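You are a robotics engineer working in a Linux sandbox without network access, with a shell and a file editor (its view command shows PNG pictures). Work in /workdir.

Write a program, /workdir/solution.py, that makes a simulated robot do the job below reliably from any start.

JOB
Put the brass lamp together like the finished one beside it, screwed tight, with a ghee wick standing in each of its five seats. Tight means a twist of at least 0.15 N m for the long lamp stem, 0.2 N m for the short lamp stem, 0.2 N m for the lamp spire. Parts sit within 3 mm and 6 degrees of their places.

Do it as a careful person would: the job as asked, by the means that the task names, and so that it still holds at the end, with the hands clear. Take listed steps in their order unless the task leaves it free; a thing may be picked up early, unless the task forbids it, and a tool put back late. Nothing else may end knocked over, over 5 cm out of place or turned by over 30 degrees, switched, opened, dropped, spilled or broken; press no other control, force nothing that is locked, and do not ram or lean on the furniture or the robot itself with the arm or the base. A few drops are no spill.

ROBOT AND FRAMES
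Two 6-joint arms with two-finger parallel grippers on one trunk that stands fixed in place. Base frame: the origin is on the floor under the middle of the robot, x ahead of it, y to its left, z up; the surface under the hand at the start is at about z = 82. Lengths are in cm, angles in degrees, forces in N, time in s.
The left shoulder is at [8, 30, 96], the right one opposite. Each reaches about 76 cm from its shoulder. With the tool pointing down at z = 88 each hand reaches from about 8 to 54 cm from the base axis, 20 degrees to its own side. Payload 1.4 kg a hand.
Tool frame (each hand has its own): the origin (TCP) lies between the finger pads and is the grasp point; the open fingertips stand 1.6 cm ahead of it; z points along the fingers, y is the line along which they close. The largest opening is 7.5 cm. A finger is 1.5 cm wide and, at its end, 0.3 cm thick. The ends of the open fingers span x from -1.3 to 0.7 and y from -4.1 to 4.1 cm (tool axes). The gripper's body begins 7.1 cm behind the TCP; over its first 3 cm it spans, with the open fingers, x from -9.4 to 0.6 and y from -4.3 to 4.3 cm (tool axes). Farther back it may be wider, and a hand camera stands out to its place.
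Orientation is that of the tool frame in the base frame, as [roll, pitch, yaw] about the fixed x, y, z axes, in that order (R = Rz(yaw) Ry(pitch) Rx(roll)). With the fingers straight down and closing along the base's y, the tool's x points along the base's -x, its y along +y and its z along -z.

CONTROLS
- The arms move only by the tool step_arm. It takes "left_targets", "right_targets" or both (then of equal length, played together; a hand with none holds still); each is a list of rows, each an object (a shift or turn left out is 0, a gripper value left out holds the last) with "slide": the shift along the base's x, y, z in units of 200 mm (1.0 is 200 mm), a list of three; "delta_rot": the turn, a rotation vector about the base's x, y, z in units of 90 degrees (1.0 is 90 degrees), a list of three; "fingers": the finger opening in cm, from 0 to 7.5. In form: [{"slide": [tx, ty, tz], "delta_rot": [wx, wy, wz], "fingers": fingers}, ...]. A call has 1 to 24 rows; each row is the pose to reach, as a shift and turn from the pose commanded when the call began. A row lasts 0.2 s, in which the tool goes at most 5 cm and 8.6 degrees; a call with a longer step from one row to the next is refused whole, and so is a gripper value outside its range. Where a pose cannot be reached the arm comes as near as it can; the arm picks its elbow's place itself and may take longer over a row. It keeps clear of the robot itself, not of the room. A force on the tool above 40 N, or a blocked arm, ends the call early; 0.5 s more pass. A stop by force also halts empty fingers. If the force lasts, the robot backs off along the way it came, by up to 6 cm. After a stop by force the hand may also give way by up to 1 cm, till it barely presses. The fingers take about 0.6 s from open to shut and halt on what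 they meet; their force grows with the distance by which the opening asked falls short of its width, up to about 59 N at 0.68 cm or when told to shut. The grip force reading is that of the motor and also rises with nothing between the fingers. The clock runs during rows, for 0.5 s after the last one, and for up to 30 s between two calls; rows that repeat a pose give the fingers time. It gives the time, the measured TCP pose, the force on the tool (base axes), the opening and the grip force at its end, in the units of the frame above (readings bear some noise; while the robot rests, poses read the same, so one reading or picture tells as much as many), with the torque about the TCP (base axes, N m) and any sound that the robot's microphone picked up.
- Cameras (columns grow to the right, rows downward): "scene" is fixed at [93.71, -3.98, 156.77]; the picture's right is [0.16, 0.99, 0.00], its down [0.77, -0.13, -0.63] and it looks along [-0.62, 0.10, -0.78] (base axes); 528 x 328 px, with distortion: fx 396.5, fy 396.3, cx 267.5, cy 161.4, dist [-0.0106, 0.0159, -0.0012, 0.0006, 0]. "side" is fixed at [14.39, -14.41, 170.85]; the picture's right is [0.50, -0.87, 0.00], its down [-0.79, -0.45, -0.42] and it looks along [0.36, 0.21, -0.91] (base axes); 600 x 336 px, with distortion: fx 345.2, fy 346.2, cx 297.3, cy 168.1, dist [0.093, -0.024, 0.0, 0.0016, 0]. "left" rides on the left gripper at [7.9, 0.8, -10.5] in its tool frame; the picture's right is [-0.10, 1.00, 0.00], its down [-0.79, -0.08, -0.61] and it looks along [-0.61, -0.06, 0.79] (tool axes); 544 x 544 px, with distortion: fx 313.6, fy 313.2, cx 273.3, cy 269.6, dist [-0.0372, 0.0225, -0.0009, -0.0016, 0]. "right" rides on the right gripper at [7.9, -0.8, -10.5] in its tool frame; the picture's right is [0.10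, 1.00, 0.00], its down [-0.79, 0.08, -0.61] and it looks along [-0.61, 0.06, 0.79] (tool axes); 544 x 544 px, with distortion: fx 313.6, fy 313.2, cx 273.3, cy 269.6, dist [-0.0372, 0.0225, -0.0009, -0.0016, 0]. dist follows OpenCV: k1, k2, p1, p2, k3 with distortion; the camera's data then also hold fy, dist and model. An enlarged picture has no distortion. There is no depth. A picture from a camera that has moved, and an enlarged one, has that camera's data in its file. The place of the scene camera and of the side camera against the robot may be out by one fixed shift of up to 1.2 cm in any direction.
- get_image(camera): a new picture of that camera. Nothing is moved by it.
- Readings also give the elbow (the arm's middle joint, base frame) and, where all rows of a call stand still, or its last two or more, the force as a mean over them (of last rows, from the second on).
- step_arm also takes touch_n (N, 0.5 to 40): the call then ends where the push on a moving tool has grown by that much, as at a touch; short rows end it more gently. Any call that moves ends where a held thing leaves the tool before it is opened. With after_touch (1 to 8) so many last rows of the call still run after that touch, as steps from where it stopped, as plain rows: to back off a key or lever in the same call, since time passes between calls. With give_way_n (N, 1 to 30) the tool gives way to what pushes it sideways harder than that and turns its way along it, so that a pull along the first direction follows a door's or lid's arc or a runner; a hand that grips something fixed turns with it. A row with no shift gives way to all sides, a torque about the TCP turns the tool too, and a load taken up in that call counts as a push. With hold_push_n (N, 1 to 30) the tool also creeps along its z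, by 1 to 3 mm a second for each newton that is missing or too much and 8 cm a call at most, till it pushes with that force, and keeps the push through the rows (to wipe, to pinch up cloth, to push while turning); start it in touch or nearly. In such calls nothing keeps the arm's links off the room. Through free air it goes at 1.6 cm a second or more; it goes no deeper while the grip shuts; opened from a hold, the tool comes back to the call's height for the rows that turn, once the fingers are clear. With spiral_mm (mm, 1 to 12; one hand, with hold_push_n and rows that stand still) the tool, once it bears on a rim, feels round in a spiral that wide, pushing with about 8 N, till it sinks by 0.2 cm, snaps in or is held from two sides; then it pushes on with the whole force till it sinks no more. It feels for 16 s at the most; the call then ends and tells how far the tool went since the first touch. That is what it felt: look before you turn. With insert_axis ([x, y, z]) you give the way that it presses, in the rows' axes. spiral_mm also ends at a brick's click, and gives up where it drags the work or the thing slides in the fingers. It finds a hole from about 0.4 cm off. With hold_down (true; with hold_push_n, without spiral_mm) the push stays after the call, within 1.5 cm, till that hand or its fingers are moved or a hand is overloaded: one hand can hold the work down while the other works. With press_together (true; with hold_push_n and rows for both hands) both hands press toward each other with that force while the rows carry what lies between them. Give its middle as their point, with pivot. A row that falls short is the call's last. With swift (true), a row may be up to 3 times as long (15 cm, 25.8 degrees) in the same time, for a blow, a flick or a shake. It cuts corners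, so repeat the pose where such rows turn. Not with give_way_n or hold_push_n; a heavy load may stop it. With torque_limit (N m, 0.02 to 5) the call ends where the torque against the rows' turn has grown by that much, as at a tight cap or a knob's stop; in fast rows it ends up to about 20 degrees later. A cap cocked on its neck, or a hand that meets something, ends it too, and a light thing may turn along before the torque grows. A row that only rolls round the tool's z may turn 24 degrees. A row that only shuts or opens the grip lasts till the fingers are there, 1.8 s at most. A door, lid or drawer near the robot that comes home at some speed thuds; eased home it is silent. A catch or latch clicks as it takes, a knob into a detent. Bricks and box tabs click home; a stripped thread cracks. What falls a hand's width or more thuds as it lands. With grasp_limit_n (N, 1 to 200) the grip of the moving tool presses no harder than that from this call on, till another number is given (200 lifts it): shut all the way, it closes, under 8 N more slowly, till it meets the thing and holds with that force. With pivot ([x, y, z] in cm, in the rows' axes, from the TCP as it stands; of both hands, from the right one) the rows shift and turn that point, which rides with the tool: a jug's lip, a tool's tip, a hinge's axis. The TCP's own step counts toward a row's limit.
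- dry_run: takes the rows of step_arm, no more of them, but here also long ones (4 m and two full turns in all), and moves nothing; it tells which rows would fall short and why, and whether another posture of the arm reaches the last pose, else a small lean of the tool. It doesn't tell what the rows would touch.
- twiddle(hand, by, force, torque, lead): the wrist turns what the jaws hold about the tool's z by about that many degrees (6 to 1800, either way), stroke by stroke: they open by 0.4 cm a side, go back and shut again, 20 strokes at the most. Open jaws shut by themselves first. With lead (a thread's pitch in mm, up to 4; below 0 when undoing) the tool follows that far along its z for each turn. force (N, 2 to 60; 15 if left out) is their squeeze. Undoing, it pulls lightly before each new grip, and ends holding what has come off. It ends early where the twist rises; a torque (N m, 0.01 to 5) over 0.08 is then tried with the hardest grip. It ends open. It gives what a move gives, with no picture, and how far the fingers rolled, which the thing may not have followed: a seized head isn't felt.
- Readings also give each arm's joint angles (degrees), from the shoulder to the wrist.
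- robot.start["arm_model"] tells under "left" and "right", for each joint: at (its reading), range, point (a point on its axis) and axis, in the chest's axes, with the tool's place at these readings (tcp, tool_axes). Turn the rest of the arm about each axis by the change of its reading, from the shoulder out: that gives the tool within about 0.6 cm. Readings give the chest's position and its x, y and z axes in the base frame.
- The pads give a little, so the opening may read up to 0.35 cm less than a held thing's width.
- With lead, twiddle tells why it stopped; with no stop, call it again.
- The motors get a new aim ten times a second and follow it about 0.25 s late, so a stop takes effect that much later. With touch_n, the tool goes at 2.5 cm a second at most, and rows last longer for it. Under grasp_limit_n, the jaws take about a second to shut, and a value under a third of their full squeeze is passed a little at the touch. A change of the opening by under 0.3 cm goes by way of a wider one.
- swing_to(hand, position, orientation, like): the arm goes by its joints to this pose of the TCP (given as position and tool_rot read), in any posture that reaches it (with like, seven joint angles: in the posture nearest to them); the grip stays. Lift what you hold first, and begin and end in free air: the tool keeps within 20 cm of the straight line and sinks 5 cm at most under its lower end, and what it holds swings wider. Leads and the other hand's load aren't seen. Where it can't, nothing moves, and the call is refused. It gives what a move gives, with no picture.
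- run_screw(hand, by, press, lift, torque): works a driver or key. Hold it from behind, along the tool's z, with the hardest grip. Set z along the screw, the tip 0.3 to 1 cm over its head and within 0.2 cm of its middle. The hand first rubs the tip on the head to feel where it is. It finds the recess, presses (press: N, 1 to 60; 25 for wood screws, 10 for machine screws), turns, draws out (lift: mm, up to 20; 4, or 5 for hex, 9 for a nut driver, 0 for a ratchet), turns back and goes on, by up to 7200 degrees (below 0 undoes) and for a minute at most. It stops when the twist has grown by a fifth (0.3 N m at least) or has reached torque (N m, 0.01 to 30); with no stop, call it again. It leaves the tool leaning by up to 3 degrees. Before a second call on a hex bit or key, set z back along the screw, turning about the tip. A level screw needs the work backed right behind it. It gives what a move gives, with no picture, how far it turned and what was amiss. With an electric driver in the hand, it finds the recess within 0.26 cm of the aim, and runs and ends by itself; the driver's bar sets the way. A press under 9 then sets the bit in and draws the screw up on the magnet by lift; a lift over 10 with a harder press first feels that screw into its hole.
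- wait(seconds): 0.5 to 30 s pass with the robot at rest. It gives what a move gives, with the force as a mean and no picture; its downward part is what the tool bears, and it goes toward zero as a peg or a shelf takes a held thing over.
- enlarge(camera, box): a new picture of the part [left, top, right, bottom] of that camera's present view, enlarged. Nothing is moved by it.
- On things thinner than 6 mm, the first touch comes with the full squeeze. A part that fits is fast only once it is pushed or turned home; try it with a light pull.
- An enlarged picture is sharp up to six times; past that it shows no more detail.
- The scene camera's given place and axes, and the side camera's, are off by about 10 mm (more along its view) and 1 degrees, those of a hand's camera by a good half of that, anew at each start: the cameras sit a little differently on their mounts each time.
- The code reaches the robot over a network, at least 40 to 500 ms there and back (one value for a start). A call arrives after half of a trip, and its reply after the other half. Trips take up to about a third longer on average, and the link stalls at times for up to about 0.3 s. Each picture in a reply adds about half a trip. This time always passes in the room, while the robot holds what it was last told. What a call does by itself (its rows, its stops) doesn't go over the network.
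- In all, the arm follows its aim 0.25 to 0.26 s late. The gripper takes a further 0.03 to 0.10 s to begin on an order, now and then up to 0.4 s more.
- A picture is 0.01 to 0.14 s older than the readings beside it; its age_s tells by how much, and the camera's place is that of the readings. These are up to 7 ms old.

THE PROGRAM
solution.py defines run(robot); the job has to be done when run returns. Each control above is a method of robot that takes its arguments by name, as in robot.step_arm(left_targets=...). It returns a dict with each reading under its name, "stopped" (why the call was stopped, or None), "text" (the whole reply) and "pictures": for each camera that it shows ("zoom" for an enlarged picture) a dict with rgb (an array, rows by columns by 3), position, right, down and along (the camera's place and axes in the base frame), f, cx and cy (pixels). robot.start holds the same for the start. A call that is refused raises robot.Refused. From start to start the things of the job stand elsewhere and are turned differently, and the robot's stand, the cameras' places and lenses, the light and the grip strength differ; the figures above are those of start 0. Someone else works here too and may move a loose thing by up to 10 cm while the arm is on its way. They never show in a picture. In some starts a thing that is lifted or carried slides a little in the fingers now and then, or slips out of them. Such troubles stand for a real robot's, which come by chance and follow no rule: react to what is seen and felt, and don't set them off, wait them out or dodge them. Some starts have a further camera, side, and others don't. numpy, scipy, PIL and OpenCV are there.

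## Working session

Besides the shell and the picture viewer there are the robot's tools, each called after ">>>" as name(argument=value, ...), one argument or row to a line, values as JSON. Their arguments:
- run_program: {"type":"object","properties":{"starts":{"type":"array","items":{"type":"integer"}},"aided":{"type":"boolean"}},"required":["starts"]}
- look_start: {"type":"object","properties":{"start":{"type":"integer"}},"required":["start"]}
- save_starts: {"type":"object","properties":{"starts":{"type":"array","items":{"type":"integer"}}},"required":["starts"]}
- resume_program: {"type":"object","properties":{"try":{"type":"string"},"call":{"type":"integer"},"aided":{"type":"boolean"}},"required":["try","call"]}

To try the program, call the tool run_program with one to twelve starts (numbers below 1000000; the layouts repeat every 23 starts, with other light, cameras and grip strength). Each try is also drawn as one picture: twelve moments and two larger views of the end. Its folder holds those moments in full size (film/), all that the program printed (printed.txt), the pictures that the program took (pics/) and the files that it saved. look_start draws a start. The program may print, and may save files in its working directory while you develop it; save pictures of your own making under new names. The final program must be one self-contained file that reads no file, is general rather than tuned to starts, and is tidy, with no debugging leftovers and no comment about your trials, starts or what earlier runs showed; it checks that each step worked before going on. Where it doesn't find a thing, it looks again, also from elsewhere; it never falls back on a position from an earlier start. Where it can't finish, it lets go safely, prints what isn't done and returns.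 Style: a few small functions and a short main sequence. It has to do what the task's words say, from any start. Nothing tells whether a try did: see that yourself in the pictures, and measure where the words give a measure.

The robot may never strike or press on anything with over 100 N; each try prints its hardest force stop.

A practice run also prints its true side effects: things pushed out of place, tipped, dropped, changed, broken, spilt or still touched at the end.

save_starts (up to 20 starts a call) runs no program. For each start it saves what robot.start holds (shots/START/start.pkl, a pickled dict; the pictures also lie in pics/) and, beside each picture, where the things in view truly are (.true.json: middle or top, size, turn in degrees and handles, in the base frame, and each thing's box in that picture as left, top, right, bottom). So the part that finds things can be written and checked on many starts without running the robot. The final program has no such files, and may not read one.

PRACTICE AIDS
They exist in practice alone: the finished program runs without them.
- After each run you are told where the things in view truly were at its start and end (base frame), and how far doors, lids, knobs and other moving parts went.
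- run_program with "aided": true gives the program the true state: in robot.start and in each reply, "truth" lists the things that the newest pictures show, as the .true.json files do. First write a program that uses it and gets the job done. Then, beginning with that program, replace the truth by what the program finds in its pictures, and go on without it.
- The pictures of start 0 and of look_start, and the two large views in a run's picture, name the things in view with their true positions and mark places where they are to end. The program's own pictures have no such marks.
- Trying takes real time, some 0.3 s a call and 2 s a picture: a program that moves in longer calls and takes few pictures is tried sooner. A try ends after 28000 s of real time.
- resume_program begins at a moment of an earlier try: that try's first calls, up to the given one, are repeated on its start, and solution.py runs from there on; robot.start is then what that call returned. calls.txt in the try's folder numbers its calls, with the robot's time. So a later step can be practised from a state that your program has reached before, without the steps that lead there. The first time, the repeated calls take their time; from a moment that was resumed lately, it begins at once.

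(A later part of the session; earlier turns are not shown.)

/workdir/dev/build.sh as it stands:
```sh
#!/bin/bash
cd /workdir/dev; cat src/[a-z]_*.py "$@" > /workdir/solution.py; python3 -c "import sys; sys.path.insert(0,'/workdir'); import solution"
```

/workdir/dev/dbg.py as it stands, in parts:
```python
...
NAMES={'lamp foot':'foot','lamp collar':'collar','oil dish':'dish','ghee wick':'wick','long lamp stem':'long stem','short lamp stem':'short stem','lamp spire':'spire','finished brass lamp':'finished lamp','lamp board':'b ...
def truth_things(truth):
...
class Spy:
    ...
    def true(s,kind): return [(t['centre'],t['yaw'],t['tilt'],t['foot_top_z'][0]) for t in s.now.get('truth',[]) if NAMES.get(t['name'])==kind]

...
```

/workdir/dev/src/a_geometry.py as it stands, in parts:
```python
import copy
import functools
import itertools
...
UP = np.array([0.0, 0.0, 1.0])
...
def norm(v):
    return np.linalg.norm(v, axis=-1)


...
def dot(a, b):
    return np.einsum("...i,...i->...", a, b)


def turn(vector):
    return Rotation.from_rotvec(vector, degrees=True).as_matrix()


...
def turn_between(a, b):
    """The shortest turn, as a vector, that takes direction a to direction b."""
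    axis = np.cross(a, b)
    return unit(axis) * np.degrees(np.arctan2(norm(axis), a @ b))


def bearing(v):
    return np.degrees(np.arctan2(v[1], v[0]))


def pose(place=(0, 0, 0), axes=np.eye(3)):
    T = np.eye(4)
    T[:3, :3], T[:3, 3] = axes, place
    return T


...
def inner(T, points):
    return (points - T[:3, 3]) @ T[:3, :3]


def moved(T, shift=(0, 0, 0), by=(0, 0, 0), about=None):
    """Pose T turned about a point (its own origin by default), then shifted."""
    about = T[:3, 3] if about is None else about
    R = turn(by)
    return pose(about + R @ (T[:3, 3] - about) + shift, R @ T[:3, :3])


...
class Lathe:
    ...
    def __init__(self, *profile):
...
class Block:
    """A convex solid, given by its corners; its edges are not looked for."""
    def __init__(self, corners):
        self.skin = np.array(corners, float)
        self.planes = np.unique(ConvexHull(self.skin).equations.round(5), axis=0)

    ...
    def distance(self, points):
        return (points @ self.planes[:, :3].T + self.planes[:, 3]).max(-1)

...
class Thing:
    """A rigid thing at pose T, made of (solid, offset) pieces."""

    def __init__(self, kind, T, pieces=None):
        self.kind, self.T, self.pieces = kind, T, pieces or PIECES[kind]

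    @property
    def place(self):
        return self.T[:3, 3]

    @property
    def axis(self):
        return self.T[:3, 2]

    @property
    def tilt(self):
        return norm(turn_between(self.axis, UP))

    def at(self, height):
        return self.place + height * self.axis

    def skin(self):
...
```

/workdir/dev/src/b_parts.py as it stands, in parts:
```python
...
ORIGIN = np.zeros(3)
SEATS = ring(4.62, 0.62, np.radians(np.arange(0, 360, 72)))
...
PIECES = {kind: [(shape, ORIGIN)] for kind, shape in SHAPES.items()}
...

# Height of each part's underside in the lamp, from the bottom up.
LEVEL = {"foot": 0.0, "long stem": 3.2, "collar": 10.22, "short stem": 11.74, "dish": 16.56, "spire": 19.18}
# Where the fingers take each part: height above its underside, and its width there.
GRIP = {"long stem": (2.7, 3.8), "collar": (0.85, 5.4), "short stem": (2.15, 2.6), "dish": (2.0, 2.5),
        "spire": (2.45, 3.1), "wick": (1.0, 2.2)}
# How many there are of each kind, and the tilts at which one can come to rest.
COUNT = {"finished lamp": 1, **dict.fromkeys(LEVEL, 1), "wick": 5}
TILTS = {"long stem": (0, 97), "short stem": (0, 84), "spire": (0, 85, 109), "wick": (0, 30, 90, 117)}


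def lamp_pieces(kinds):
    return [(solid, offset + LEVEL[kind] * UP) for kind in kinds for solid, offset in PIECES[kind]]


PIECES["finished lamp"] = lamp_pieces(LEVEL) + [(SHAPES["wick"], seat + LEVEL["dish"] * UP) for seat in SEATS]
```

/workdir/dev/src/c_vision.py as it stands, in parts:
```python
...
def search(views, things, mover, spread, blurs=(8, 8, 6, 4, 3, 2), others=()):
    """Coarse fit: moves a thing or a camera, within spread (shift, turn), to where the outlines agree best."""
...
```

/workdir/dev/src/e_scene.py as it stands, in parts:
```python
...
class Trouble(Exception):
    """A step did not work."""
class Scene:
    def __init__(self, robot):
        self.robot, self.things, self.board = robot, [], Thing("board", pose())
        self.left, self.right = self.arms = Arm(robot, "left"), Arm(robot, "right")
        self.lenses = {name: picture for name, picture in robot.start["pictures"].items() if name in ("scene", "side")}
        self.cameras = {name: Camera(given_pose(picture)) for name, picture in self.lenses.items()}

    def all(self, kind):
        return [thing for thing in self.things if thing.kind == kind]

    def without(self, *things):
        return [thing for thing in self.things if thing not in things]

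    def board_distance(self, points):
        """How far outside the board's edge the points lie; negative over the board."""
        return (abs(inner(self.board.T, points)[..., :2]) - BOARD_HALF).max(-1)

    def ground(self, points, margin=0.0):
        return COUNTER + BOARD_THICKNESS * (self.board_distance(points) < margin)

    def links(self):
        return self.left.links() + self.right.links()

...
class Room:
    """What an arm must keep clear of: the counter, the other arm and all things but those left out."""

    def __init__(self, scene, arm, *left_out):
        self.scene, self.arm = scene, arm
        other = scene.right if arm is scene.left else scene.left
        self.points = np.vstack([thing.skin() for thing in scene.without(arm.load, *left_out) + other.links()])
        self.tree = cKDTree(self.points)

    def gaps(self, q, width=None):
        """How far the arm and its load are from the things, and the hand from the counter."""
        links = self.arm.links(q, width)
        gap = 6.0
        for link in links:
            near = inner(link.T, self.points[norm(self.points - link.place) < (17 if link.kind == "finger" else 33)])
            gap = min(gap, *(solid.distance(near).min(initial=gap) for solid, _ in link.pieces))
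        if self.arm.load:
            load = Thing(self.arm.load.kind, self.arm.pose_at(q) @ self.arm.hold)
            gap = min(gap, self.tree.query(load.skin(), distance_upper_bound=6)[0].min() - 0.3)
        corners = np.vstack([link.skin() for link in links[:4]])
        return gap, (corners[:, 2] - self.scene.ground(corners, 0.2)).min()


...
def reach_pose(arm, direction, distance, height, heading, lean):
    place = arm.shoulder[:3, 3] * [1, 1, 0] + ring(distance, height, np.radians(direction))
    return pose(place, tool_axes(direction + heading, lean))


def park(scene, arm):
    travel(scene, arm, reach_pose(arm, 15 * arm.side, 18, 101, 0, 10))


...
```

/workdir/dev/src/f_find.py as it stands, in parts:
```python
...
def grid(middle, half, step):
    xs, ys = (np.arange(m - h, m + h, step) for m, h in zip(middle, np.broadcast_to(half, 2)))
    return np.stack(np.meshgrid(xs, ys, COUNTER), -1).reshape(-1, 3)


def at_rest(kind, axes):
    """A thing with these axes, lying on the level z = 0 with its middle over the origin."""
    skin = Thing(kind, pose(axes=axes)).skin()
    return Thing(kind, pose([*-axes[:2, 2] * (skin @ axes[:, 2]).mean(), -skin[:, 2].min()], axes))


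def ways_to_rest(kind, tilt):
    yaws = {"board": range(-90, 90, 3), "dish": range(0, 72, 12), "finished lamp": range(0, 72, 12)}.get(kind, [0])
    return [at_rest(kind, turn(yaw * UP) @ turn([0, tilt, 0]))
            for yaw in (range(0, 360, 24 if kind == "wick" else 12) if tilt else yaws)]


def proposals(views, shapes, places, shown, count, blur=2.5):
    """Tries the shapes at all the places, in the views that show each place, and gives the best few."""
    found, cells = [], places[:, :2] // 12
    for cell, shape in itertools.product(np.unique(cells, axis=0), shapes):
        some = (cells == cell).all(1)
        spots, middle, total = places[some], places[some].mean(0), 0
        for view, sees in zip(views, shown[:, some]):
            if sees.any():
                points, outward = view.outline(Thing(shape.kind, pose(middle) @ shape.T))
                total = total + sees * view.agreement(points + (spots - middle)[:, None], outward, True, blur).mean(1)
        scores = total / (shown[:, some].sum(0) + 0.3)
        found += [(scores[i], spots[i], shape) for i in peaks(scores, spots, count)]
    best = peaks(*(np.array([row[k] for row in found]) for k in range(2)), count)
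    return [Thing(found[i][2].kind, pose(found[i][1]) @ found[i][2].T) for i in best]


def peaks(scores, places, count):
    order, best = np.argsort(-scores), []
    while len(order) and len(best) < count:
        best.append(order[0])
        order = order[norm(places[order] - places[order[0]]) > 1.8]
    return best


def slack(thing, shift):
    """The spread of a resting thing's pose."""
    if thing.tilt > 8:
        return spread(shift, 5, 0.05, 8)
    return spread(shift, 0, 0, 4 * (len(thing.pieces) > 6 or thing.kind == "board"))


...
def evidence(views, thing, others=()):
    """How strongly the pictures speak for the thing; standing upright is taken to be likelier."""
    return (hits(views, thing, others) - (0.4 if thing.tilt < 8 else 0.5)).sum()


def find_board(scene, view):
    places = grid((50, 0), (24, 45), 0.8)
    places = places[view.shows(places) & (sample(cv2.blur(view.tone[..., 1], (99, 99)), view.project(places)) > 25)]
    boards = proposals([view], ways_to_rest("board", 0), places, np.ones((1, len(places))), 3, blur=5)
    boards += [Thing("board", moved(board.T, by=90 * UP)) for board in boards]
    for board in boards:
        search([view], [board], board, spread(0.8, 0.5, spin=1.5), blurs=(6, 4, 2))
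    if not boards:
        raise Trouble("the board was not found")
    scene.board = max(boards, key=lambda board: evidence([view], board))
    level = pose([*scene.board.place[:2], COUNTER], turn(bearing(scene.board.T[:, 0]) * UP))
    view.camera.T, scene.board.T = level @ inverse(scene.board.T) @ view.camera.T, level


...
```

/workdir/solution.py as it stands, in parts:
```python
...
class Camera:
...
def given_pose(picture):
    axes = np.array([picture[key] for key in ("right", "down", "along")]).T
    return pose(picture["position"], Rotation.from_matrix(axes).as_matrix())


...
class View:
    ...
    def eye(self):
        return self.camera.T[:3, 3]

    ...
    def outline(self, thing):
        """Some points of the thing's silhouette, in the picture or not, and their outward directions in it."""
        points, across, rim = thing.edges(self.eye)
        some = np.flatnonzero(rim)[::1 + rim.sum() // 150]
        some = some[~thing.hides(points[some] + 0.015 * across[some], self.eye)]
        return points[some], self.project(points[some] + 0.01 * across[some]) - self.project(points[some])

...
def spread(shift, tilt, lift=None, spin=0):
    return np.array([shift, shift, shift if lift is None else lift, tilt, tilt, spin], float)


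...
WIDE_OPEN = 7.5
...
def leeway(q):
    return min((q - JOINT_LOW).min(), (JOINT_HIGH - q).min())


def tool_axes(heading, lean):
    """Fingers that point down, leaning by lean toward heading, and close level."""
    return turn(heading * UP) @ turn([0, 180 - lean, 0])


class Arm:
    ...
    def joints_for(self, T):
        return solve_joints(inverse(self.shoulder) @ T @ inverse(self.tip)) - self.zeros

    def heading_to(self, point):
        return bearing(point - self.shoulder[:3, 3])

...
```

View /workdir/start0/pics/000_scene.png

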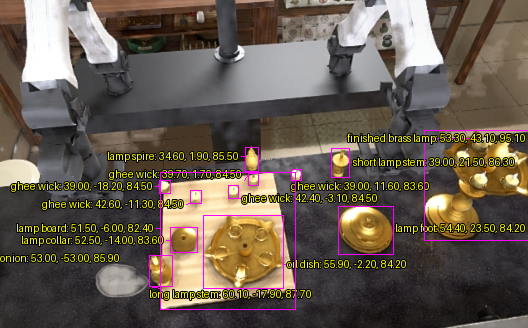

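```bash
cd /workdir/dev; cp -r src src_old1; python3 - <<'EOF'
import re
def sub(f,a,b):
    s=open(f).read(); assert s.count(a)==1,(f,a,s.count(a)); open(f,'w').write(s.replace(a,b))
sub('src/a_geometry.py','import copy\n','import collections\nimport copy\n')
sub('src/a_geometry.py','''    def at(self, height):''','''    @property
    def lies(self):
        return self.tilt > 15

    def at(self, height):''')
s=open('src/b_parts.py').read()
i=s.index('# Height of each part')
s=s[:i]+'''# Height of each part's underside in the lamp, from the bottom up.
LEVEL = {"foot": 0.0, "long stem": 3.2, "collar": 10.22, "short stem": 11.74, "dish": 16.56, "spire": 19.18}
WICK_PLACES = SEATS + LEVEL["dish"] * UP
# The threaded parts, with the downward push (N) that lets the foot's friction bear their tightening.
PUSH, THREAD_LENGTH = {"long stem": 13, "short stem": 10, "spire": 4}, 0.6
# Where a part is gripped: above its underside and ahead of the TCP; its width there, weight and squeeze (N).
Grip = collections.namedtuple("Grip", "height depth width weight squeeze")
GRIP = {"long stem": Grip(2.6, 0.1, 3.7, 4.0, 200), "collar": Grip(1.1, 0.95, 5.3, 2.0, 200),
        "short stem": Grip(2.15, 0.2, 2.55, 2.0, 200), "dish": Grip(2.05, 0.7, 2.45, 6.5, 200),
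        "spire": Grip(2.4, 0.2, 3.05, 2.0, 200), "wick": Grip(1.4, 0.95, 2.15, 0.0, 6)}
# The tilts at which a part can come to rest.
TILTS = {"long stem": (0, 97), "short stem": (0, 84), "spire": (0, 85, 109), "wick": (0, 30, 90, 117)}


def pieces_at(kind, place):
    return [(solid, offset + place) for solid, offset in PIECES[kind]]


PIECES["lamp"] = PIECES["foot"]
PIECES["finished lamp"] = sum([pieces_at(kind, level * UP) for kind, level in LEVEL.items()]
                              + [pieces_at("wick", place) for place in WICK_PLACES], [])
'''
open('src/b_parts.py','w').write(s)

sub('src/e_scene.py','''        self.lenses = {name: picture for name, picture in robot.start["pictures"].items() if name in ("scene", "side")}
        self.cameras = {name: Camera(given_pose(picture)) for name, picture in self.lenses.items()}

''','''        self.lenses = robot.start["pictures"]
        self.cameras = {name: Camera(given_pose(self.lenses[name])) for name in ("scene", "side") if name in self.lenses}
        self.lost = [Thing(kind, pose()) for kind in ["finished lamp", "lamp", *GRIP] + ["wick"] * 4]
        self.zone = None

    @property
    def lamp(self):
        return self.any("lamp")[0]

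    def any(self, kind):
        if not self.all(kind):
            raise Trouble(f"the {kind} was not found")
        return self.all(kind)

    def lose(self, thing):
        self.things.remove(thing)
        self.lost.append(thing)

    def other(self, arm):
        return self.right if arm is self.left else self.left

''')
sub('src/e_scene.py','''    def __init__(self, scene, arm, *left_out):
        self.scene, self.arm = scene, arm
        other = scene.right if arm is scene.left else scene.left
        self.points = np.vstack([thing.skin() for thing in scene.without(arm.load, *left_out) + other.links()])
        self.tree = cKDTree(self.points)

    def gaps(self, q, width=None):
        """How far the arm and its load are from the things, and the hand from the counter."""''','''    def __init__(self, scene, arm, *left_out, bed=ORIGIN):
        self.scene, self.arm = scene, arm
        points = np.vstack([thing.skin() for thing in scene.without(arm.load, *left_out) + scene.other(arm).links()])
        self.points = points[(norm(points - bed) > 4) | (points[:, 2] > bed[2] + 0.45)]
        self.tree = cKDTree(self.points)

    def gaps(self, q, width=None):
        """How far the arm and its load are from everything, but for the fingers from the counter; and that."""''')
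sub('src/e_scene.py','''        corners = np.vstack([link.skin() for link in links[:4]])
        return gap, (corners[:, 2] - self.scene.ground(corners, 0.2)).min()''','''        heights = [(skin[:, 2] - self.scene.ground(skin, 0.2)).min() for skin in map(Thing.skin, links[:4])]
        return min(gap, *heights[2:]), min(heights[:2])''')
EOF
cat > src/g_plan.py <<'EOF'


# ---------------------------------------------------------------- choosing grips and places

# A way to hold a thing: how freely (not at all below 0), the tool's heading and lean, and its lean against the thing.
Way = collections.namedtuple("Way", "ease heading lean slant")
Move = collections.namedtuple("Move", "ease arm thing take goal leave", defaults=[None] * 5)
EASY = 1.6


def grip_pose(thing, heading, lean):
    point, depth = thing.at(GRIP[thing.kind].height), GRIP[thing.kind].depth
    if thing.lies:
        point[2], depth = max(point[2], thing.skin()[:, 2].min() + 1.2), 0.95
    return pose(point, tool_axes(heading, lean)) @ pose(-depth * UP)


def stand_off(T, share=1.0):
    return moved(T, share * (2.5 * UP - 3.5 * T[:3, 2]))


def opening(thing):
    return min(WIDE_OPEN, GRIP[thing.kind].width + (1.4 if thing.kind == "wick" else 2.2))


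def ease(room, poses, width):
    """How freely the arm takes all these poses, by the joints' leeway and the gaps."""
    joints = [room.arm.joints_for(T) for T in poses]
    least = min(EASY, *(leeway(q) / 8 for q in joints))
    for q in joints:
        if least > 0:
            gap, fingertips = room.gaps(q, width)
            least = min(least, gap - 0.4 if fingertips > 0.1 else -1)
    return least


def ways_to_hold(scene, arm, thing, leans, rise, *left_out):
    """The best way at each of these leans to grip the thing and lift it by rise."""
    room, ways = Room(scene, arm, thing, *left_out, bed=thing.place), []
    if thing.lies:
        choices = [([bearing(side * thing.axis)], side * thing.tilt) for side in (1, -1)]
    else:
        choices = [(arm.heading_to(thing.place) + np.array(sorted(range(-126, 127, 9), key=abs)), 0)]
    for lean, (headings, tilt) in itertools.product(leans, choices):
        best = Way(0, 0, 0, 0)
        for heading in headings:
            cost = 0.003 * abs(heading - headings[0]) + 0.004 * abs(abs(lean) - 36)
            if EASY - cost > best.ease:
                T = grip_pose(thing, heading, lean)
                value = ease(room, [T, moved(T, rise * UP), stand_off(T), stand_off(T, 2.2)], opening(thing))
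                best = max(best, Way(value * (1 - cost / EASY), heading, lean, lean + tilt))
        ways += [best] * bool(best.ease > 0)
    return ways


def ways_to_take(scene, arm, thing):
    return ways_to_hold(scene, arm, thing, range(-48 if thing.lies else 24, 60, 4), 2)


def best_move(scene, arm, thing, takes, goal, rise=2, tip=0):
    """The freest way from one of these grips to the goal, where the thing may be left tipped by tip degrees."""
    leans = [lean for lean in range(-52, 60, 4) if goal.lies or any(abs(lean - take.slant) <= tip for take in takes)]
    moves = [Move(min(take.ease, leave.ease) * (1 - abs(take.slant - leave.slant) / 50), arm, thing, take, goal, leave)
             for leave in ways_to_hold(scene, arm, goal, leans, rise, thing)
             for take in takes if abs(take.slant - leave.slant) <= tip]
    return max([Move(0), *moves], key=lambda move: move.ease)


def elbow_room(scene, thing, spots, *left_out):
    """The gap that the thing would have to the others at each spot; below 0 where it can't stand."""
    skin = inner(thing.T, thing.skin())
    radius, base = (norm(points[:, :2]).max() for points in (skin, skin[skin[:, 2] < 0.1]))
    others = np.vstack([other.skin()[:, :2] for other in scene.without(thing, *left_out)])
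    level = abs(scene.board_distance(spots)) > base + 0.7
    return np.where(level & (scene.zone.distance(spots) < -2), cKDTree(others).query(spots[:, :2])[0] - radius, -1)


def free_spots(scene, arm, thing, count=8):
    spots = grid(scene.board.place[:2], (26, 44), 1.0)
    spots[:, 2] = scene.ground(spots)
    far = np.max([norm((spots - each.shoulder[:3, 3])[:, :2]) for each in (arm, scene.left)], 0)
    gaps = elbow_room(scene, thing, spots)
    scores = np.minimum(gaps, 6) - 0.4 * np.maximum(far - 50, 0) - 0.03 * norm(spots - thing.place)
    spots, scores = spots[gaps > 1], scores[gaps > 1]
    return spots[peaks(scores, spots, count, 4)]


def moves_aside(scene, thing):
    """Moves that stand the thing on a free spot; failing these, moves that lay it the other way round."""
    takes = {arm: ways for arm in scene.arms if (ways := ways_to_take(scene, arm, thing))}
    tip = thing.lies * (30 if thing.kind == "wick" else 10)
    for swings in ([None], [110, -110] * bool(thing.lies)):
        moves = []
        for arm, swing in itertools.product(takes, swings):
            for spot in free_spots(scene, arm, thing):
                axes = turn((arm.heading_to(spot) + swing) * UP) @ turn([0, thing.tilt, 0]) if swing else np.eye(3)
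                moves.append(best_move(scene, arm, thing, takes[arm], at_rest(thing, axes, spot), tip=tip))
        if moves := [move for move in moves if move.ease > 0]:
            return moves
    return []


def move_to_lamp(scene, thing, goal, rise):
    return best_move(scene, scene.left, thing, [] if thing.lies else ways_to_take(scene, scene.left, thing), goal, rise)


def next_move(scene, thing, goal, rise):
    """The move that brings the thing to its goal, or else one that makes this possible."""

    def worth(move):
        before, move.thing.T = move.thing.T, move.goal.T
        after = move_to_lamp(scene, thing, goal, rise).ease
        move.thing.T = before
        return min(move.ease, after + 0.01 * thing.lies) * (0.45 + 0.01 * move.ease)

    direct = move_to_lamp(scene, thing, goal, rise)
    if direct.ease > 0.45 * EASY:
        return direct
    value, move = max([(direct.ease, direct)] + [(worth(move), move) for move in moves_aside(scene, thing)],
                      key=lambda pair: pair[0])
    if value <= 0:
        raise Trouble(f"the {thing.kind} can't be gripped where it is")
    return move


def widest_sweep(scene, part):
    """The lean, and the headings from first to last, of the longest stroke that turns a part on the lamp."""
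    room, best = Room(scene, scene.left, part, scene.lamp), (0, [])
    headings = scene.left.heading_to(part.place) + np.arange(60, -61, -5)
    for lean in (40, 32, 48, 56, 64):
        free = [ease(room, [grip_pose(part, heading, lean)], opening(part)) > 1 for heading in headings]
        for is_free, run_of in itertools.groupby(zip(free, headings), key=lambda pair: pair[0]):
            sweep = [heading for _, heading in run_of]
            if is_free and len(sweep) > len(best[1]) + 2:
                best = lean, sweep
    if len(best[1]) < 6:
        raise Trouble(f"there is no room to turn the {part.kind}")
    return best
EOF
python3 - <<'EOF'
def sub(f,a,b):
    s=open(f).read(); assert s.count(a)==1,(f,a,s.count(a)); open(f,'w').write(s.replace(a,b))
f='/workdir/dev/src/f_find.py'
sub(f,'''def at_rest(kind, axes):
    """A thing with these axes, lying on the level z = 0 with its middle over the origin."""
    skin = Thing(kind, pose(axes=axes)).skin()
    return Thing(kind, pose([*-axes[:2, 2] * (skin @ axes[:, 2]).mean(), -skin[:, 2].min()], axes))


def ways_to_rest(kind, tilt):
    yaws = {"board": range(-90, 90, 3), "dish": range(0, 72, 12), "finished lamp": range(0, 72, 12)}.get(kind, [0])
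    return [at_rest(kind, turn(yaw * UP) @ turn([0, tilt, 0]))
            for yaw in (range(0, 360, 24 if kind == "wick" else 12) if tilt else yaws)]
''','''def at_rest(thing, axes, spot=ORIGIN):
    """The thing with these axes, resting with its middle over the spot."""
    skin = thing.placed(pose(axes=axes)).skin()
    return thing.placed(pose(spot - [*axes[:2, 2] * (skin @ axes[:, 2]).mean(), skin[:, 2].min()], axes))


def ways_to_rest(thing, tilt):
    if thing.kind == "board":
        yaws = range(-90, 90, 3)
    elif tilt:
        yaws = range(0, 360, 24 if thing.kind == "wick" else 12)
    else:
        yaws = [0] if thing.is_round else range(0, 360 if thing.kind == "lamp" else 72, 12)
    return [at_rest(thing, turn(yaw * UP) @ turn([0, tilt, 0])) for yaw in yaws]
''')
sub(f,'view.outline(Thing(shape.kind, pose(middle) @ shape.T))','view.outline(shape.placed(pose(middle) @ shape.T))')
sub(f,'[Thing(found[i][2].kind, pose(found[i][1]) @ found[i][2].T) for i in best]','[shape.placed(pose(spot) @ shape.T) for _, spot, shape in (found[i] for i in best)]')
sub(f,'def peaks(scores, places, count):','def peaks(scores, places, count, apart=1.8):')
sub(f,'places[order[0]]) > 1.8]','places[order[0]]) > apart]')
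sub(f,'''    if thing.tilt > 8:
        return spread(shift, 5, 0.05, 8)
    return spread(shift, 0, 0, 4 * (len(thing.pieces) > 6 or thing.kind == "board"))''','''    return spread(shift, 5, 0.05, 8) if thing.lies else spread(shift, 0, 0, 0 if thing.is_round else 4)''')
sub(f,'(0.4 if thing.tilt < 8 else 0.5)','(0.5 if thing.lies else 0.4)')
sub(f,'ways_to_rest("board", 0)','ways_to_rest(scene.board, 0)')
sub('/workdir/dev/src/a_geometry.py','''    def at(self, height):''','''    @property
    def is_round(self):
        return all(isinstance(solid, Lathe) for solid, _ in self.pieces)

    def placed(self, T):
        return Thing(self.kind, T, self.pieces)

    def at(self, height):''')
sub('/workdir/dev/src/e_scene.py','reach_pose(arm, 15 * arm.side, 18, 101, 0, 10)','reach_pose(arm, 15 * arm.side, 20, 101, -65 * arm.side, 28)')
EOF
cat > t8.py <<'EOF'
import sys; sys.path.insert(0,'/workdir')
from solution import *
import json,glob
from multiprocessing import Pool
def load(s):
    st=pickle.load(open(f'/workdir/shots/{s}/start.pkl','rb')); d={}
    for f in glob.glob(f'/workdir/shots/{s}/pics/*.true.json'):
        j=json.load(open(f)); j=j if isinstance(j,list) else j.get('things',j)
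        for t in j: d[t['name'],tuple(t['centre'])]=t
    return st,list(d.values())
class R: pass
def world(s):
    r=R(); r.start,truth=load(s); sc=Scene(r); th=truth_things(truth)
    for t in truth:
        if t['name'] in NAMES and t['tilt']>0:
            p=np.array([*t['centre'][:2],82.]); th.append(at_rest(Thing(NAMES[t['name']],pose()),turn((t['yaw']-90)*UP)@turn([0,t['tilt'],0]),p))
    sc.things=[t for t in th if t.kind!='board']; sc.board=([t for t in th if t.kind=='board']+[Thing('board',pose([41.5,-1,82]))])[0]
    sc.all('foot')[0].kind='lamp'
    pts=np.vstack([t.place for t in sc.things]+[sc.board.skin()])[:,:2]
    sc.zone=Block([(x,y,z) for x,y in pts for z in (0,200)])
    for a in sc.arms: a.q=a.joints_for(reach_pose(a,15*a.side,20,101,-65*a.side,28))
    return sc
def one(s):
    sc=world(s); t0=time.time(); o=f'{s}: r{norm((sc.lamp.place-sc.left.shoulder[:3,3])[:2]):.0f} d{norm(sc.lamp.place-sc.all("finished lamp")[0].place):.0f} '
    def bring(th,place,rise):
        nonlocal o
        goal=th.placed(sc.lamp.T@pose(place)); o+='| '+th.kind[:2]+' '
        for k in range(4):
            try: m=next_move(sc,th,goal,rise)
            except Trouble as e: o+='FAIL '; break
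            o+=f'{m.arm.name[0].upper()}{m.take.lean}'+(f'>{m.leave.lean}' if th.lies else '')+(f'({m.ease:.1f})' if m.ease<1 else '')+' '; th.T=m.goal.T
            if m.goal is goal: break
        th.T=goal.T
        if th.kind in PUSH:
            try: l,h=widest_sweep(sc,th); o+=f'[{l} {h[0]-h[-1]:.0f}]'
            except Trouble: o+='[NONE]'
        sc.things.remove(th); sc.lamp.pieces=sc.lamp.pieces+pieces_at(th.kind,place)
    for k in list(LEVEL)[1:]:
        bring(sc.all(k)[0],LEVEL[k]*UP,sc.lamp.skin()[:,2].max()-82-LEVEL[k]+1.5)
    for i,p in enumerate(WICK_PLACES):
        sc.lamp.T=pose(sc.lamp.place,turn((sc.left.heading_to(sc.lamp.place)+180+20-72*i)*UP))
        bring(min(sc.all('wick'),key=lambda w:norm(w.place-sc.left.shoulder[:3,3])),p,2)
    return o+f' t{time.time()-t0:.0f}'
if __name__=='__main__':
    sc=world(0); print(sc.right.q,leeway(sc.right.q))
    for o in Pool(2).imap(one,[int(x) for x in sys.argv[1:]] or range(23)): print(o,flush=True)
EOF
./build.sh dbg.py && OMP_NUM_THREADS=1 timeout 560 python3 t8.py
```

```text
[-25.97 -20.2  114.12  78.74  27.09 -74.2 ] 9.263976024546125
0: r49 d19 | lo R28 L36 [40 55]| co L48(0.9) | sh L36 [40 105]| di L40 | sp L40 [40 110]| wi L32(0.2) | wi L36(0.3) | wi L36(0.2) | wi L32(0.3) | wi L32(0.3)  t98
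1: r37 d23 | lo L36 [32 120]| co L32 | sh L36 [40 120]| di L36 | sp L40 [40 120]| wi L28(0.2) | wi L32(0.3) | wi L-36>52(0.5) L32(0.3) | wi L32(0.2) | wi L32(0.3)  t99
2: r31 d26 | lo L36 [40 120]| co R28 L32 | sh L32 [40 120]| di L36 | sp L40 [40 120]| wi L32(0.2) | wi L36(0.3) | wi L36(0.3) | wi L32(0.2) | wi R36 L32(0.3)  t120
3: r47 d23 | lo FAIL [40 70]| co L36 | sh L36 [40 120]| di L36 | sp L40 [40 110]| wi L32(0.2) | wi L32(0.3) | wi L40>-48(0.0) L36(0.2) | wi L32(0.3) | wi L44(0.2)  t77
4: r43 d27 | lo R36 L36 [40 100]| co L40(0.9) | sh L36 [40 120]| di L36 | sp L40 [40 120]| wi R48>-40(0.5) L28(0.2) | wi L32(0.3) | wi L32(0.2) | wi L20>48 L32(0.3) | wi L32(0.3)  t146
5: r48 d20 | lo L32 [32 120]| co L40 | sh L36 [40 95]| di L40 | sp L48 [40 110]| wi L32(0.2) | wi L32(0.3) | wi L36(0.2) | wi L32(0.3) | wi L32(0.3)  t95
6: r48 d26 | lo R40 L36 [40 120]| co R32 L36 | sh L36 [40 120]| di L44 | sp FAIL [40 110]| wi L32(0.2) | wi L32(0.3) | wi L36(0.2) | wi L32(0.3) | wi L32(0.3)  t125
7: r53 d17 | lo L36 [40 80]| co R36 L36 | sh L40 [40 80]| di L44 | sp L48 [48 95]| wi L36(0.2) | wi L36(0.3) | wi L40(0.2) | wi L36(0.2) | wi L36(0.3)  t116
```

```bash
cd /workdir/dev; cat > t9.py <<'EOF'
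from t8 import *
import cProfile,pstats
sc=world(6); a=sc.left; th=sc.all('collar')[0]; room=Room(sc,a,th); print(len(room.points),{t.kind:len(t.skin()) for t in sc.things})
q=a.joints_for(grip_pose(sc.all('dish')[0],-30,44))
cProfile.run('for i in range(300): room.gaps(q,5); a.joints_for(grip_pose(th,-30,44))','p.out'); pstats.Stats('p.out').sort_stats('cumtime').print_stats(16)
sp=sc.all('spire')[0]; print(sp.axis,a.heading_to(sp.place),[ways_to_take(sc,b,sp) for b in sc.arms])
EOF
OMP_NUM_THREADS=1 python3 t9.py | cut -c1-170
```

```text
5468 {'lamp': 544, 'collar': 172, 'dish': 1105, 'wick': 58, 'long stem': 288, 'short stem': 193, 'finished lamp': 2768, 'spire': 176}
Tue Dec 22 15:04:32 2026    p.out

         155703 function calls in 0.796 seconds

   Ordered by: cumulative time
   List reduced from 69 to 16 due to restriction <16>

   ncalls  tottime  percall  cumtime  percall filename:lineno(function)
        1    0.000    0.000    0.796    0.796 {built-in method builtins.exec}
        1    0.001    0.001    0.796    0.796 <string>:1(<module>)
      300    0.092    0.000    0.736    0.002 /workdir/solution.py:707(gaps)
    13500    0.467    0.000    0.467    0.000 {method 'reduce' of 'numpy.ufunc' objects}
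     6000    0.003    0.000    0.369    0.000 /workdir/solution.py:713(<genexpr>)
     3900    0.069    0.000    0.359    0.000 /workdir/solution.py:150(distance)
     5100    0.002    0.000    0.293    0.000 {method 'max' of 'numpy.ndarray' objects}
     3300    0.003    0.000    0.206    0.000 /workdir/solution.py:17(norm)
      300    0.002    0.000    0.040    0.000 /workdir/solution.py:964(grip_pose)
      300    0.000    0.000    0.026    0.000 /workdir/solution.py:201(lies)
      300    0.000    0.000    0.026    0.000 /workdir/solution.py:197(tilt)
      300    0.002    0.000    0.024    0.000 /workdir/solution.py:37(turn_between)
     3300    0.023    0.000    0.023    0.000 /workdir/solution.py:61(inner)
      300    0.005    0.000    0.020    0.000 /workdir/solution.py:544(links)


[ 0.1  -0.99  0.09] -20.3872563752351 [[Way(ease=np.float64(0.12715590091357773), heading=np.float64(96.00000000000001), lean=-24, slant=np.float64(-109.0)), Way(ease=np.
```

```bash
cd /workdir/dev; cat > ed.py <<'EOF'
def sub(f,a,b):
    import glob
    f=f if '.' in f else glob.glob(f'/workdir/dev/src/{f}_*.py')[0]
    s=open(f).read(); assert s.count(a)==1,(f,a,s.count(a)); open(f,'w').write(s.replace(a,b))
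def put(f,name,new):
    """replace top-level def/class name by new text"""
    import glob,re
    f=f if '.' in f else glob.glob(f'/workdir/dev/src/{f}_*.py')[0]
    s=open(f).read(); m=re.search(r'^(def|class) '+name+r'\b.*?(?=\n\n\n|\n*\Z)',s,re.S|re.M); assert m,name
    open(f,'w').write(s[:m.start()]+new.strip('\n')+s[m.end():] if new else s[:m.start()]+s[m.end():].lstrip('\n'))
EOF
python3 - <<'EOF'
from ed import *
sub('a','return np.linalg.norm(v, axis=-1)','return np.sqrt(dot(v, v))')
sub('a','return (points @ self.planes[:, :3].T + self.planes[:, 3]).max(-1)','return (self.planes[:, :3] @ points.T + self.planes[:, 3:]).max(0)')
sub('a','return norm(turn_between(self.axis, UP))','return np.degrees(np.arctan2(norm(self.axis[:2]), self.axis[2]))')
put('g','ease','''
def ease(room, poses, width, floor=0):
    """How freely the arm takes all these poses, by the joints' leeway and the gaps; not exact below floor."""
    joints = [room.arm.joints_for(T) for T in poses]
    least = min(EASY, *(leeway(q) / 8 for q in joints))
    for q in joints:
        if least > floor:
            gap, fingertips = room.gaps(q, width)
            least = min(least, gap - 0.4 if fingertips > 0.1 else -1)
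    return least
''')
sub('g','stand_off(T, 2.2)], opening(thing))','stand_off(T, 2.2)], opening(thing), best.ease)')
sub('g','Move(min(take.ease, leave.ease) * (1','Move(2 / (1 / take.ease + 1 / leave.ease) * (1')
sub('g','if direct.ease > 0.45 * EASY:','if direct.take and direct.take.ease > 0.45 * EASY:')
EOF
./build.sh dbg.py; cat > t9.py <<'EOF'
from t8 import *
sc=world(6)
for k in list(LEVEL)[1:5]: sc.things.remove(sc.all(k)[0]); sc.lamp.pieces=sc.lamp.pieces+pieces_at(k,LEVEL[k]*UP)
sp=sc.all('spire')[0]
for b in sc.arms: print(np.array(ways_to_take(sc,b,sp)).T)
t0=time.time()
for m in moves_aside(sc,sp): print(m.ease,m.arm.name,np.array(m.take),np.array(m.leave),m.goal.place,m.goal.tilt)
print(time.time()-t0)
EOF
OMP_NUM_THREADS=1 python3 t9.py | cut -c1-170
```

```text
[]
[]
0.05897021293640137
```

```bash
cd /workdir/dev; python3 - <<'EOF'
from ed import *
put('g','move_to_lamp','''
def handiness(scene, arm, thing, leans, *left_out):
    """How freely the arm could take the thing once the lamp stands complete."""
    future = copy.copy(scene)
    future.things = scene.without(*left_out) + [Thing("finished lamp", scene.lamp.T)]
    return max((way.ease for way in ways_to_hold(future, arm, thing, leans)), default=0)


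def best_move_aside(scene, thing):
    def worth(move):
        after = handiness(scene, scene.left, move.goal, (40, 48), thing)
        return 2 / (1 / move.ease + 1 / (after + 0.3 * thing.lies)) if after or thing.lies else 0

    return max([Move(0)] + [move._replace(ease=worth(move)) for move in moves_aside(scene, thing)], key=lambda move: move.ease)
''')
put('g','next_move','''
def next_move(scene, thing, goal, rise):
    """The left arm's move that brings the thing to its goal, or else a move that prepares for that."""
    direct = best_move(scene, scene.left, thing, [] if thing.lies else ways_to_hold(scene, scene.left, thing), goal, rise)
    if direct.take and direct.take.ease > 0.45 * EASY:
        return direct
    aside = best_move_aside(scene, thing)
    return aside if 0.45 * aside.ease > (direct.take.ease if direct.take else 0) else direct
''')
put('g','ways_to_take','')
sub('g','ways_to_take(scene, arm, thing)','ways_to_hold(scene, arm, thing)')
sub('g','thing, leans, rise, *left_out):','thing, leans=None, rise=2, *left_out):')
sub('g','''bed=thing.place), []
''','''bed=thing.place), []
    leans = range(-48 if thing.lies else 24, 60, 4) if leans is None else leans
''')
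sub('t8.py','''            try: m=next_move(sc,th,goal,rise)
            except Trouble as e: o+='FAIL '; break
''','''            m=next_move(sc,th,goal,rise)
            if not m.ease: o+='FAIL '; break
''')
sub('t8.py','''    for k in list(LEVEL)[1:]:
''','''    for k in list(LEVEL)[1:]:
        loose=[t for t in sc.things if t.kind in GRIP]
        for th in loose:
            if th.kind!=k and max(handiness(sc,a,th,None,*loose) for a in sc.arms)<.6:
                m=best_move_aside(sc,th); o+=f'<{th.kind[:2]} '+(f'{m.arm.name[0]}{m.take.lean}>{m.leave.lean} {m.ease:.1f}' if m.ease else 'no')+'> '
                if m.ease: th.T=m.goal.T
''')
sub('t8.py',"(f'({m.ease:.1f})' if m.ease<1 else '')","(f'({m.take.ease:.1f})' if m.take.ease<1 else '')")
EOF
./build.sh dbg.py;  OMP_NUM_THREADS=1 timeout 560 python3 t8.py
```

```text
[-25.97 -20.2  114.12  78.74  27.09 -74.2 ] 9.263976024546125
0: r49 d19 | lo R28 L36 [40 55]| co L48(0.9) | sh L36 [40 105]| di L40 | sp L40 [40 110]| wi L32 | wi L36 | wi L36 | wi L32 | wi L32  t16
1: r37 d23 | lo L36 [32 120]| co L32 | sh L36 [40 120]| di L36 | sp L40 [40 120]| wi L28 | wi L32 | wi L-36>52 L32 | wi L32 | wi L32  t16
2: r31 d26 | lo L36 [40 120]| co L36(0.7) | sh L36 [40 120]| di L36 | sp L40 [40 120]| wi L32 | wi L36 | wi L36 | wi L32 | wi R36 L32  t20
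3: r47 d23 | lo FAIL [40 70]| co L36 | sh L36 [40 120]| di L36 | sp L40 [40 110]| wi L32 | wi L32 | wi L40>-48(0.1) L36 | wi L32 | wi L44  t12
4: r43 d27 | lo R36 L36 [40 100]| co L40(0.9) | sh L36 [40 120]| di L36 | sp L40 [40 120]| wi R48>-44 L28 | wi L32 | wi L32 | wi L20>48 L32 | wi L32  t22
5: r48 d20 | lo L36 [32 120]| co L40 | sh L36 [40 95]| di L36 | sp L48 [40 110]| wi L32 | wi L32 | wi L36 | wi L32 | wi L32  t14
6: r48 d26 <sp r44>-40 0.7> | lo R40 L48 [40 120]| co R36 L40 | sh L36 [40 120]| di L44 | sp L40 [40 110]| wi L40(0.7) | wi L44(0.6) | wi L36 | wi L32 | wi L36  t26
7: r53 d17 | lo L36 [40 80]| co R36 L36 | sh L36 [40 80]| di L44 | sp L48 [48 95]| wi L36 | wi L36 | wi L40 | wi L36 | wi L40  t17
8: r47 d24 | lo R36 L36 [40 120]| co R36 L36 | sh L48(1.0) [40 115]| di L40 | sp L40 [40 110]| wi L40 | wi L32 | wi L36 | wi L32 | wi R36 L32  t24
9: r49 d20 | lo R36 L36 [32 65]| co L40 | sh L36 [40 90]| di L40 | sp L44 [48 115]| wi L8>-8 R48>-40 L32 | wi L36 | wi L36 | wi L36 | wi R44>-44 L36  t24
10: r50 d19 | lo R36 L36 [32 105]| co L36 | sh L36 [40 95]| di L40 | sp L44 [40 100]| wi L32 | wi L36 | wi L36 | wi L36 | wi L36  t16
11: r53 d19 | lo R36 L36 [40 55]| co R36 L40 | sh L44 [40 90]| di L44 | sp L52(0.8) [48 90]| wi L36 | wi L36 | wi L40 | wi L36 | wi L36  t21
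12: r41 d22 <sp l36>36 1.6> | lo L48>-40(0.8) L36 [40 120]| co L40(0.9) | sh L36 [40 120]| di L36 | sp L40 [40 120]| wi L28 | wi L32 | wi L32 | wi L44>-44 L32 | wi L32  t19
13: r40 d23 | lo L48 [40 90]| co L36 | sh L36 [40 120]| di L36 | sp L40 [40 120]| wi L28 | wi L32 | wi L32 | wi L32 | wi L44>-44 L32  t15
14: r43 d23 <sh l32>32 1.3> | lo L36 [40 120]| co R36 L40 | sh L32 [40 120]| di L44 | sp L52(0.8) [40 120]| wi R48 L32 | wi L32 | wi L32 | wi L32 | wi R36 L32  t27
15: r52 d22 | lo R36 L36 [40 65]| co L40(0.8) | sh L36 [56 105]| di L40 | sp L44 [48 100]| wi L36 | wi L36 | wi L40 | wi L36 | wi L44  t15
16: r47 d21 | lo L52(0.9) [40 55]| co L36 | sh L36 [40 115]| di L36 | sp L40 [40 110]| wi L32 | wi L32 | wi L36 | wi L32 | wi R48>20 L32  t16
17: r46 d20 | lo R36 L36 [32 120]| co R36 L36 | sh L36 [40 105]| di L48 | sp L40 [40 120]| wi L32 | wi L-36>48 L32 | wi L32 | wi L32 | wi L48  t25
18: r49 d18 | lo L52(0.8) [32 105]| co R32 L36 | sh L36 [40 105]| di L40 | sp L44 [40 110]| wi L32 | wi L36 | wi L36 | wi L32 | wi L40  t18
19: r42 d21 | lo L48 [40 120]| co L36 | sh L36 [40 120]| di L36 | sp L40 [40 120]| wi L32 | wi L32 | wi L32 | wi L32 | wi L32  t15
20: r47 d26 | lo L36 [32 120]| co L32 | sh L36 [40 120]| di L36 | sp L44 [40 110]| wi L32 | wi L32 | wi L36 | wi L32 | wi L32  t14
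21: r36 d20 | lo R36 L36 [40 120]| co L36 | sh L36 [40 120]| di L36 | sp L40 [40 120]| wi R48 L28 | wi L32 | wi L32 | wi L32 | wi L32  t23
22: r47 d22 | lo R36 L36 [32 120]| co L44 | sh L36 [56 100]| di L36 | sp L48 [40 110]| wi L32 | wi L32 | wi R-36>52 L36 | wi L32 | wi R36 L32  t21
```

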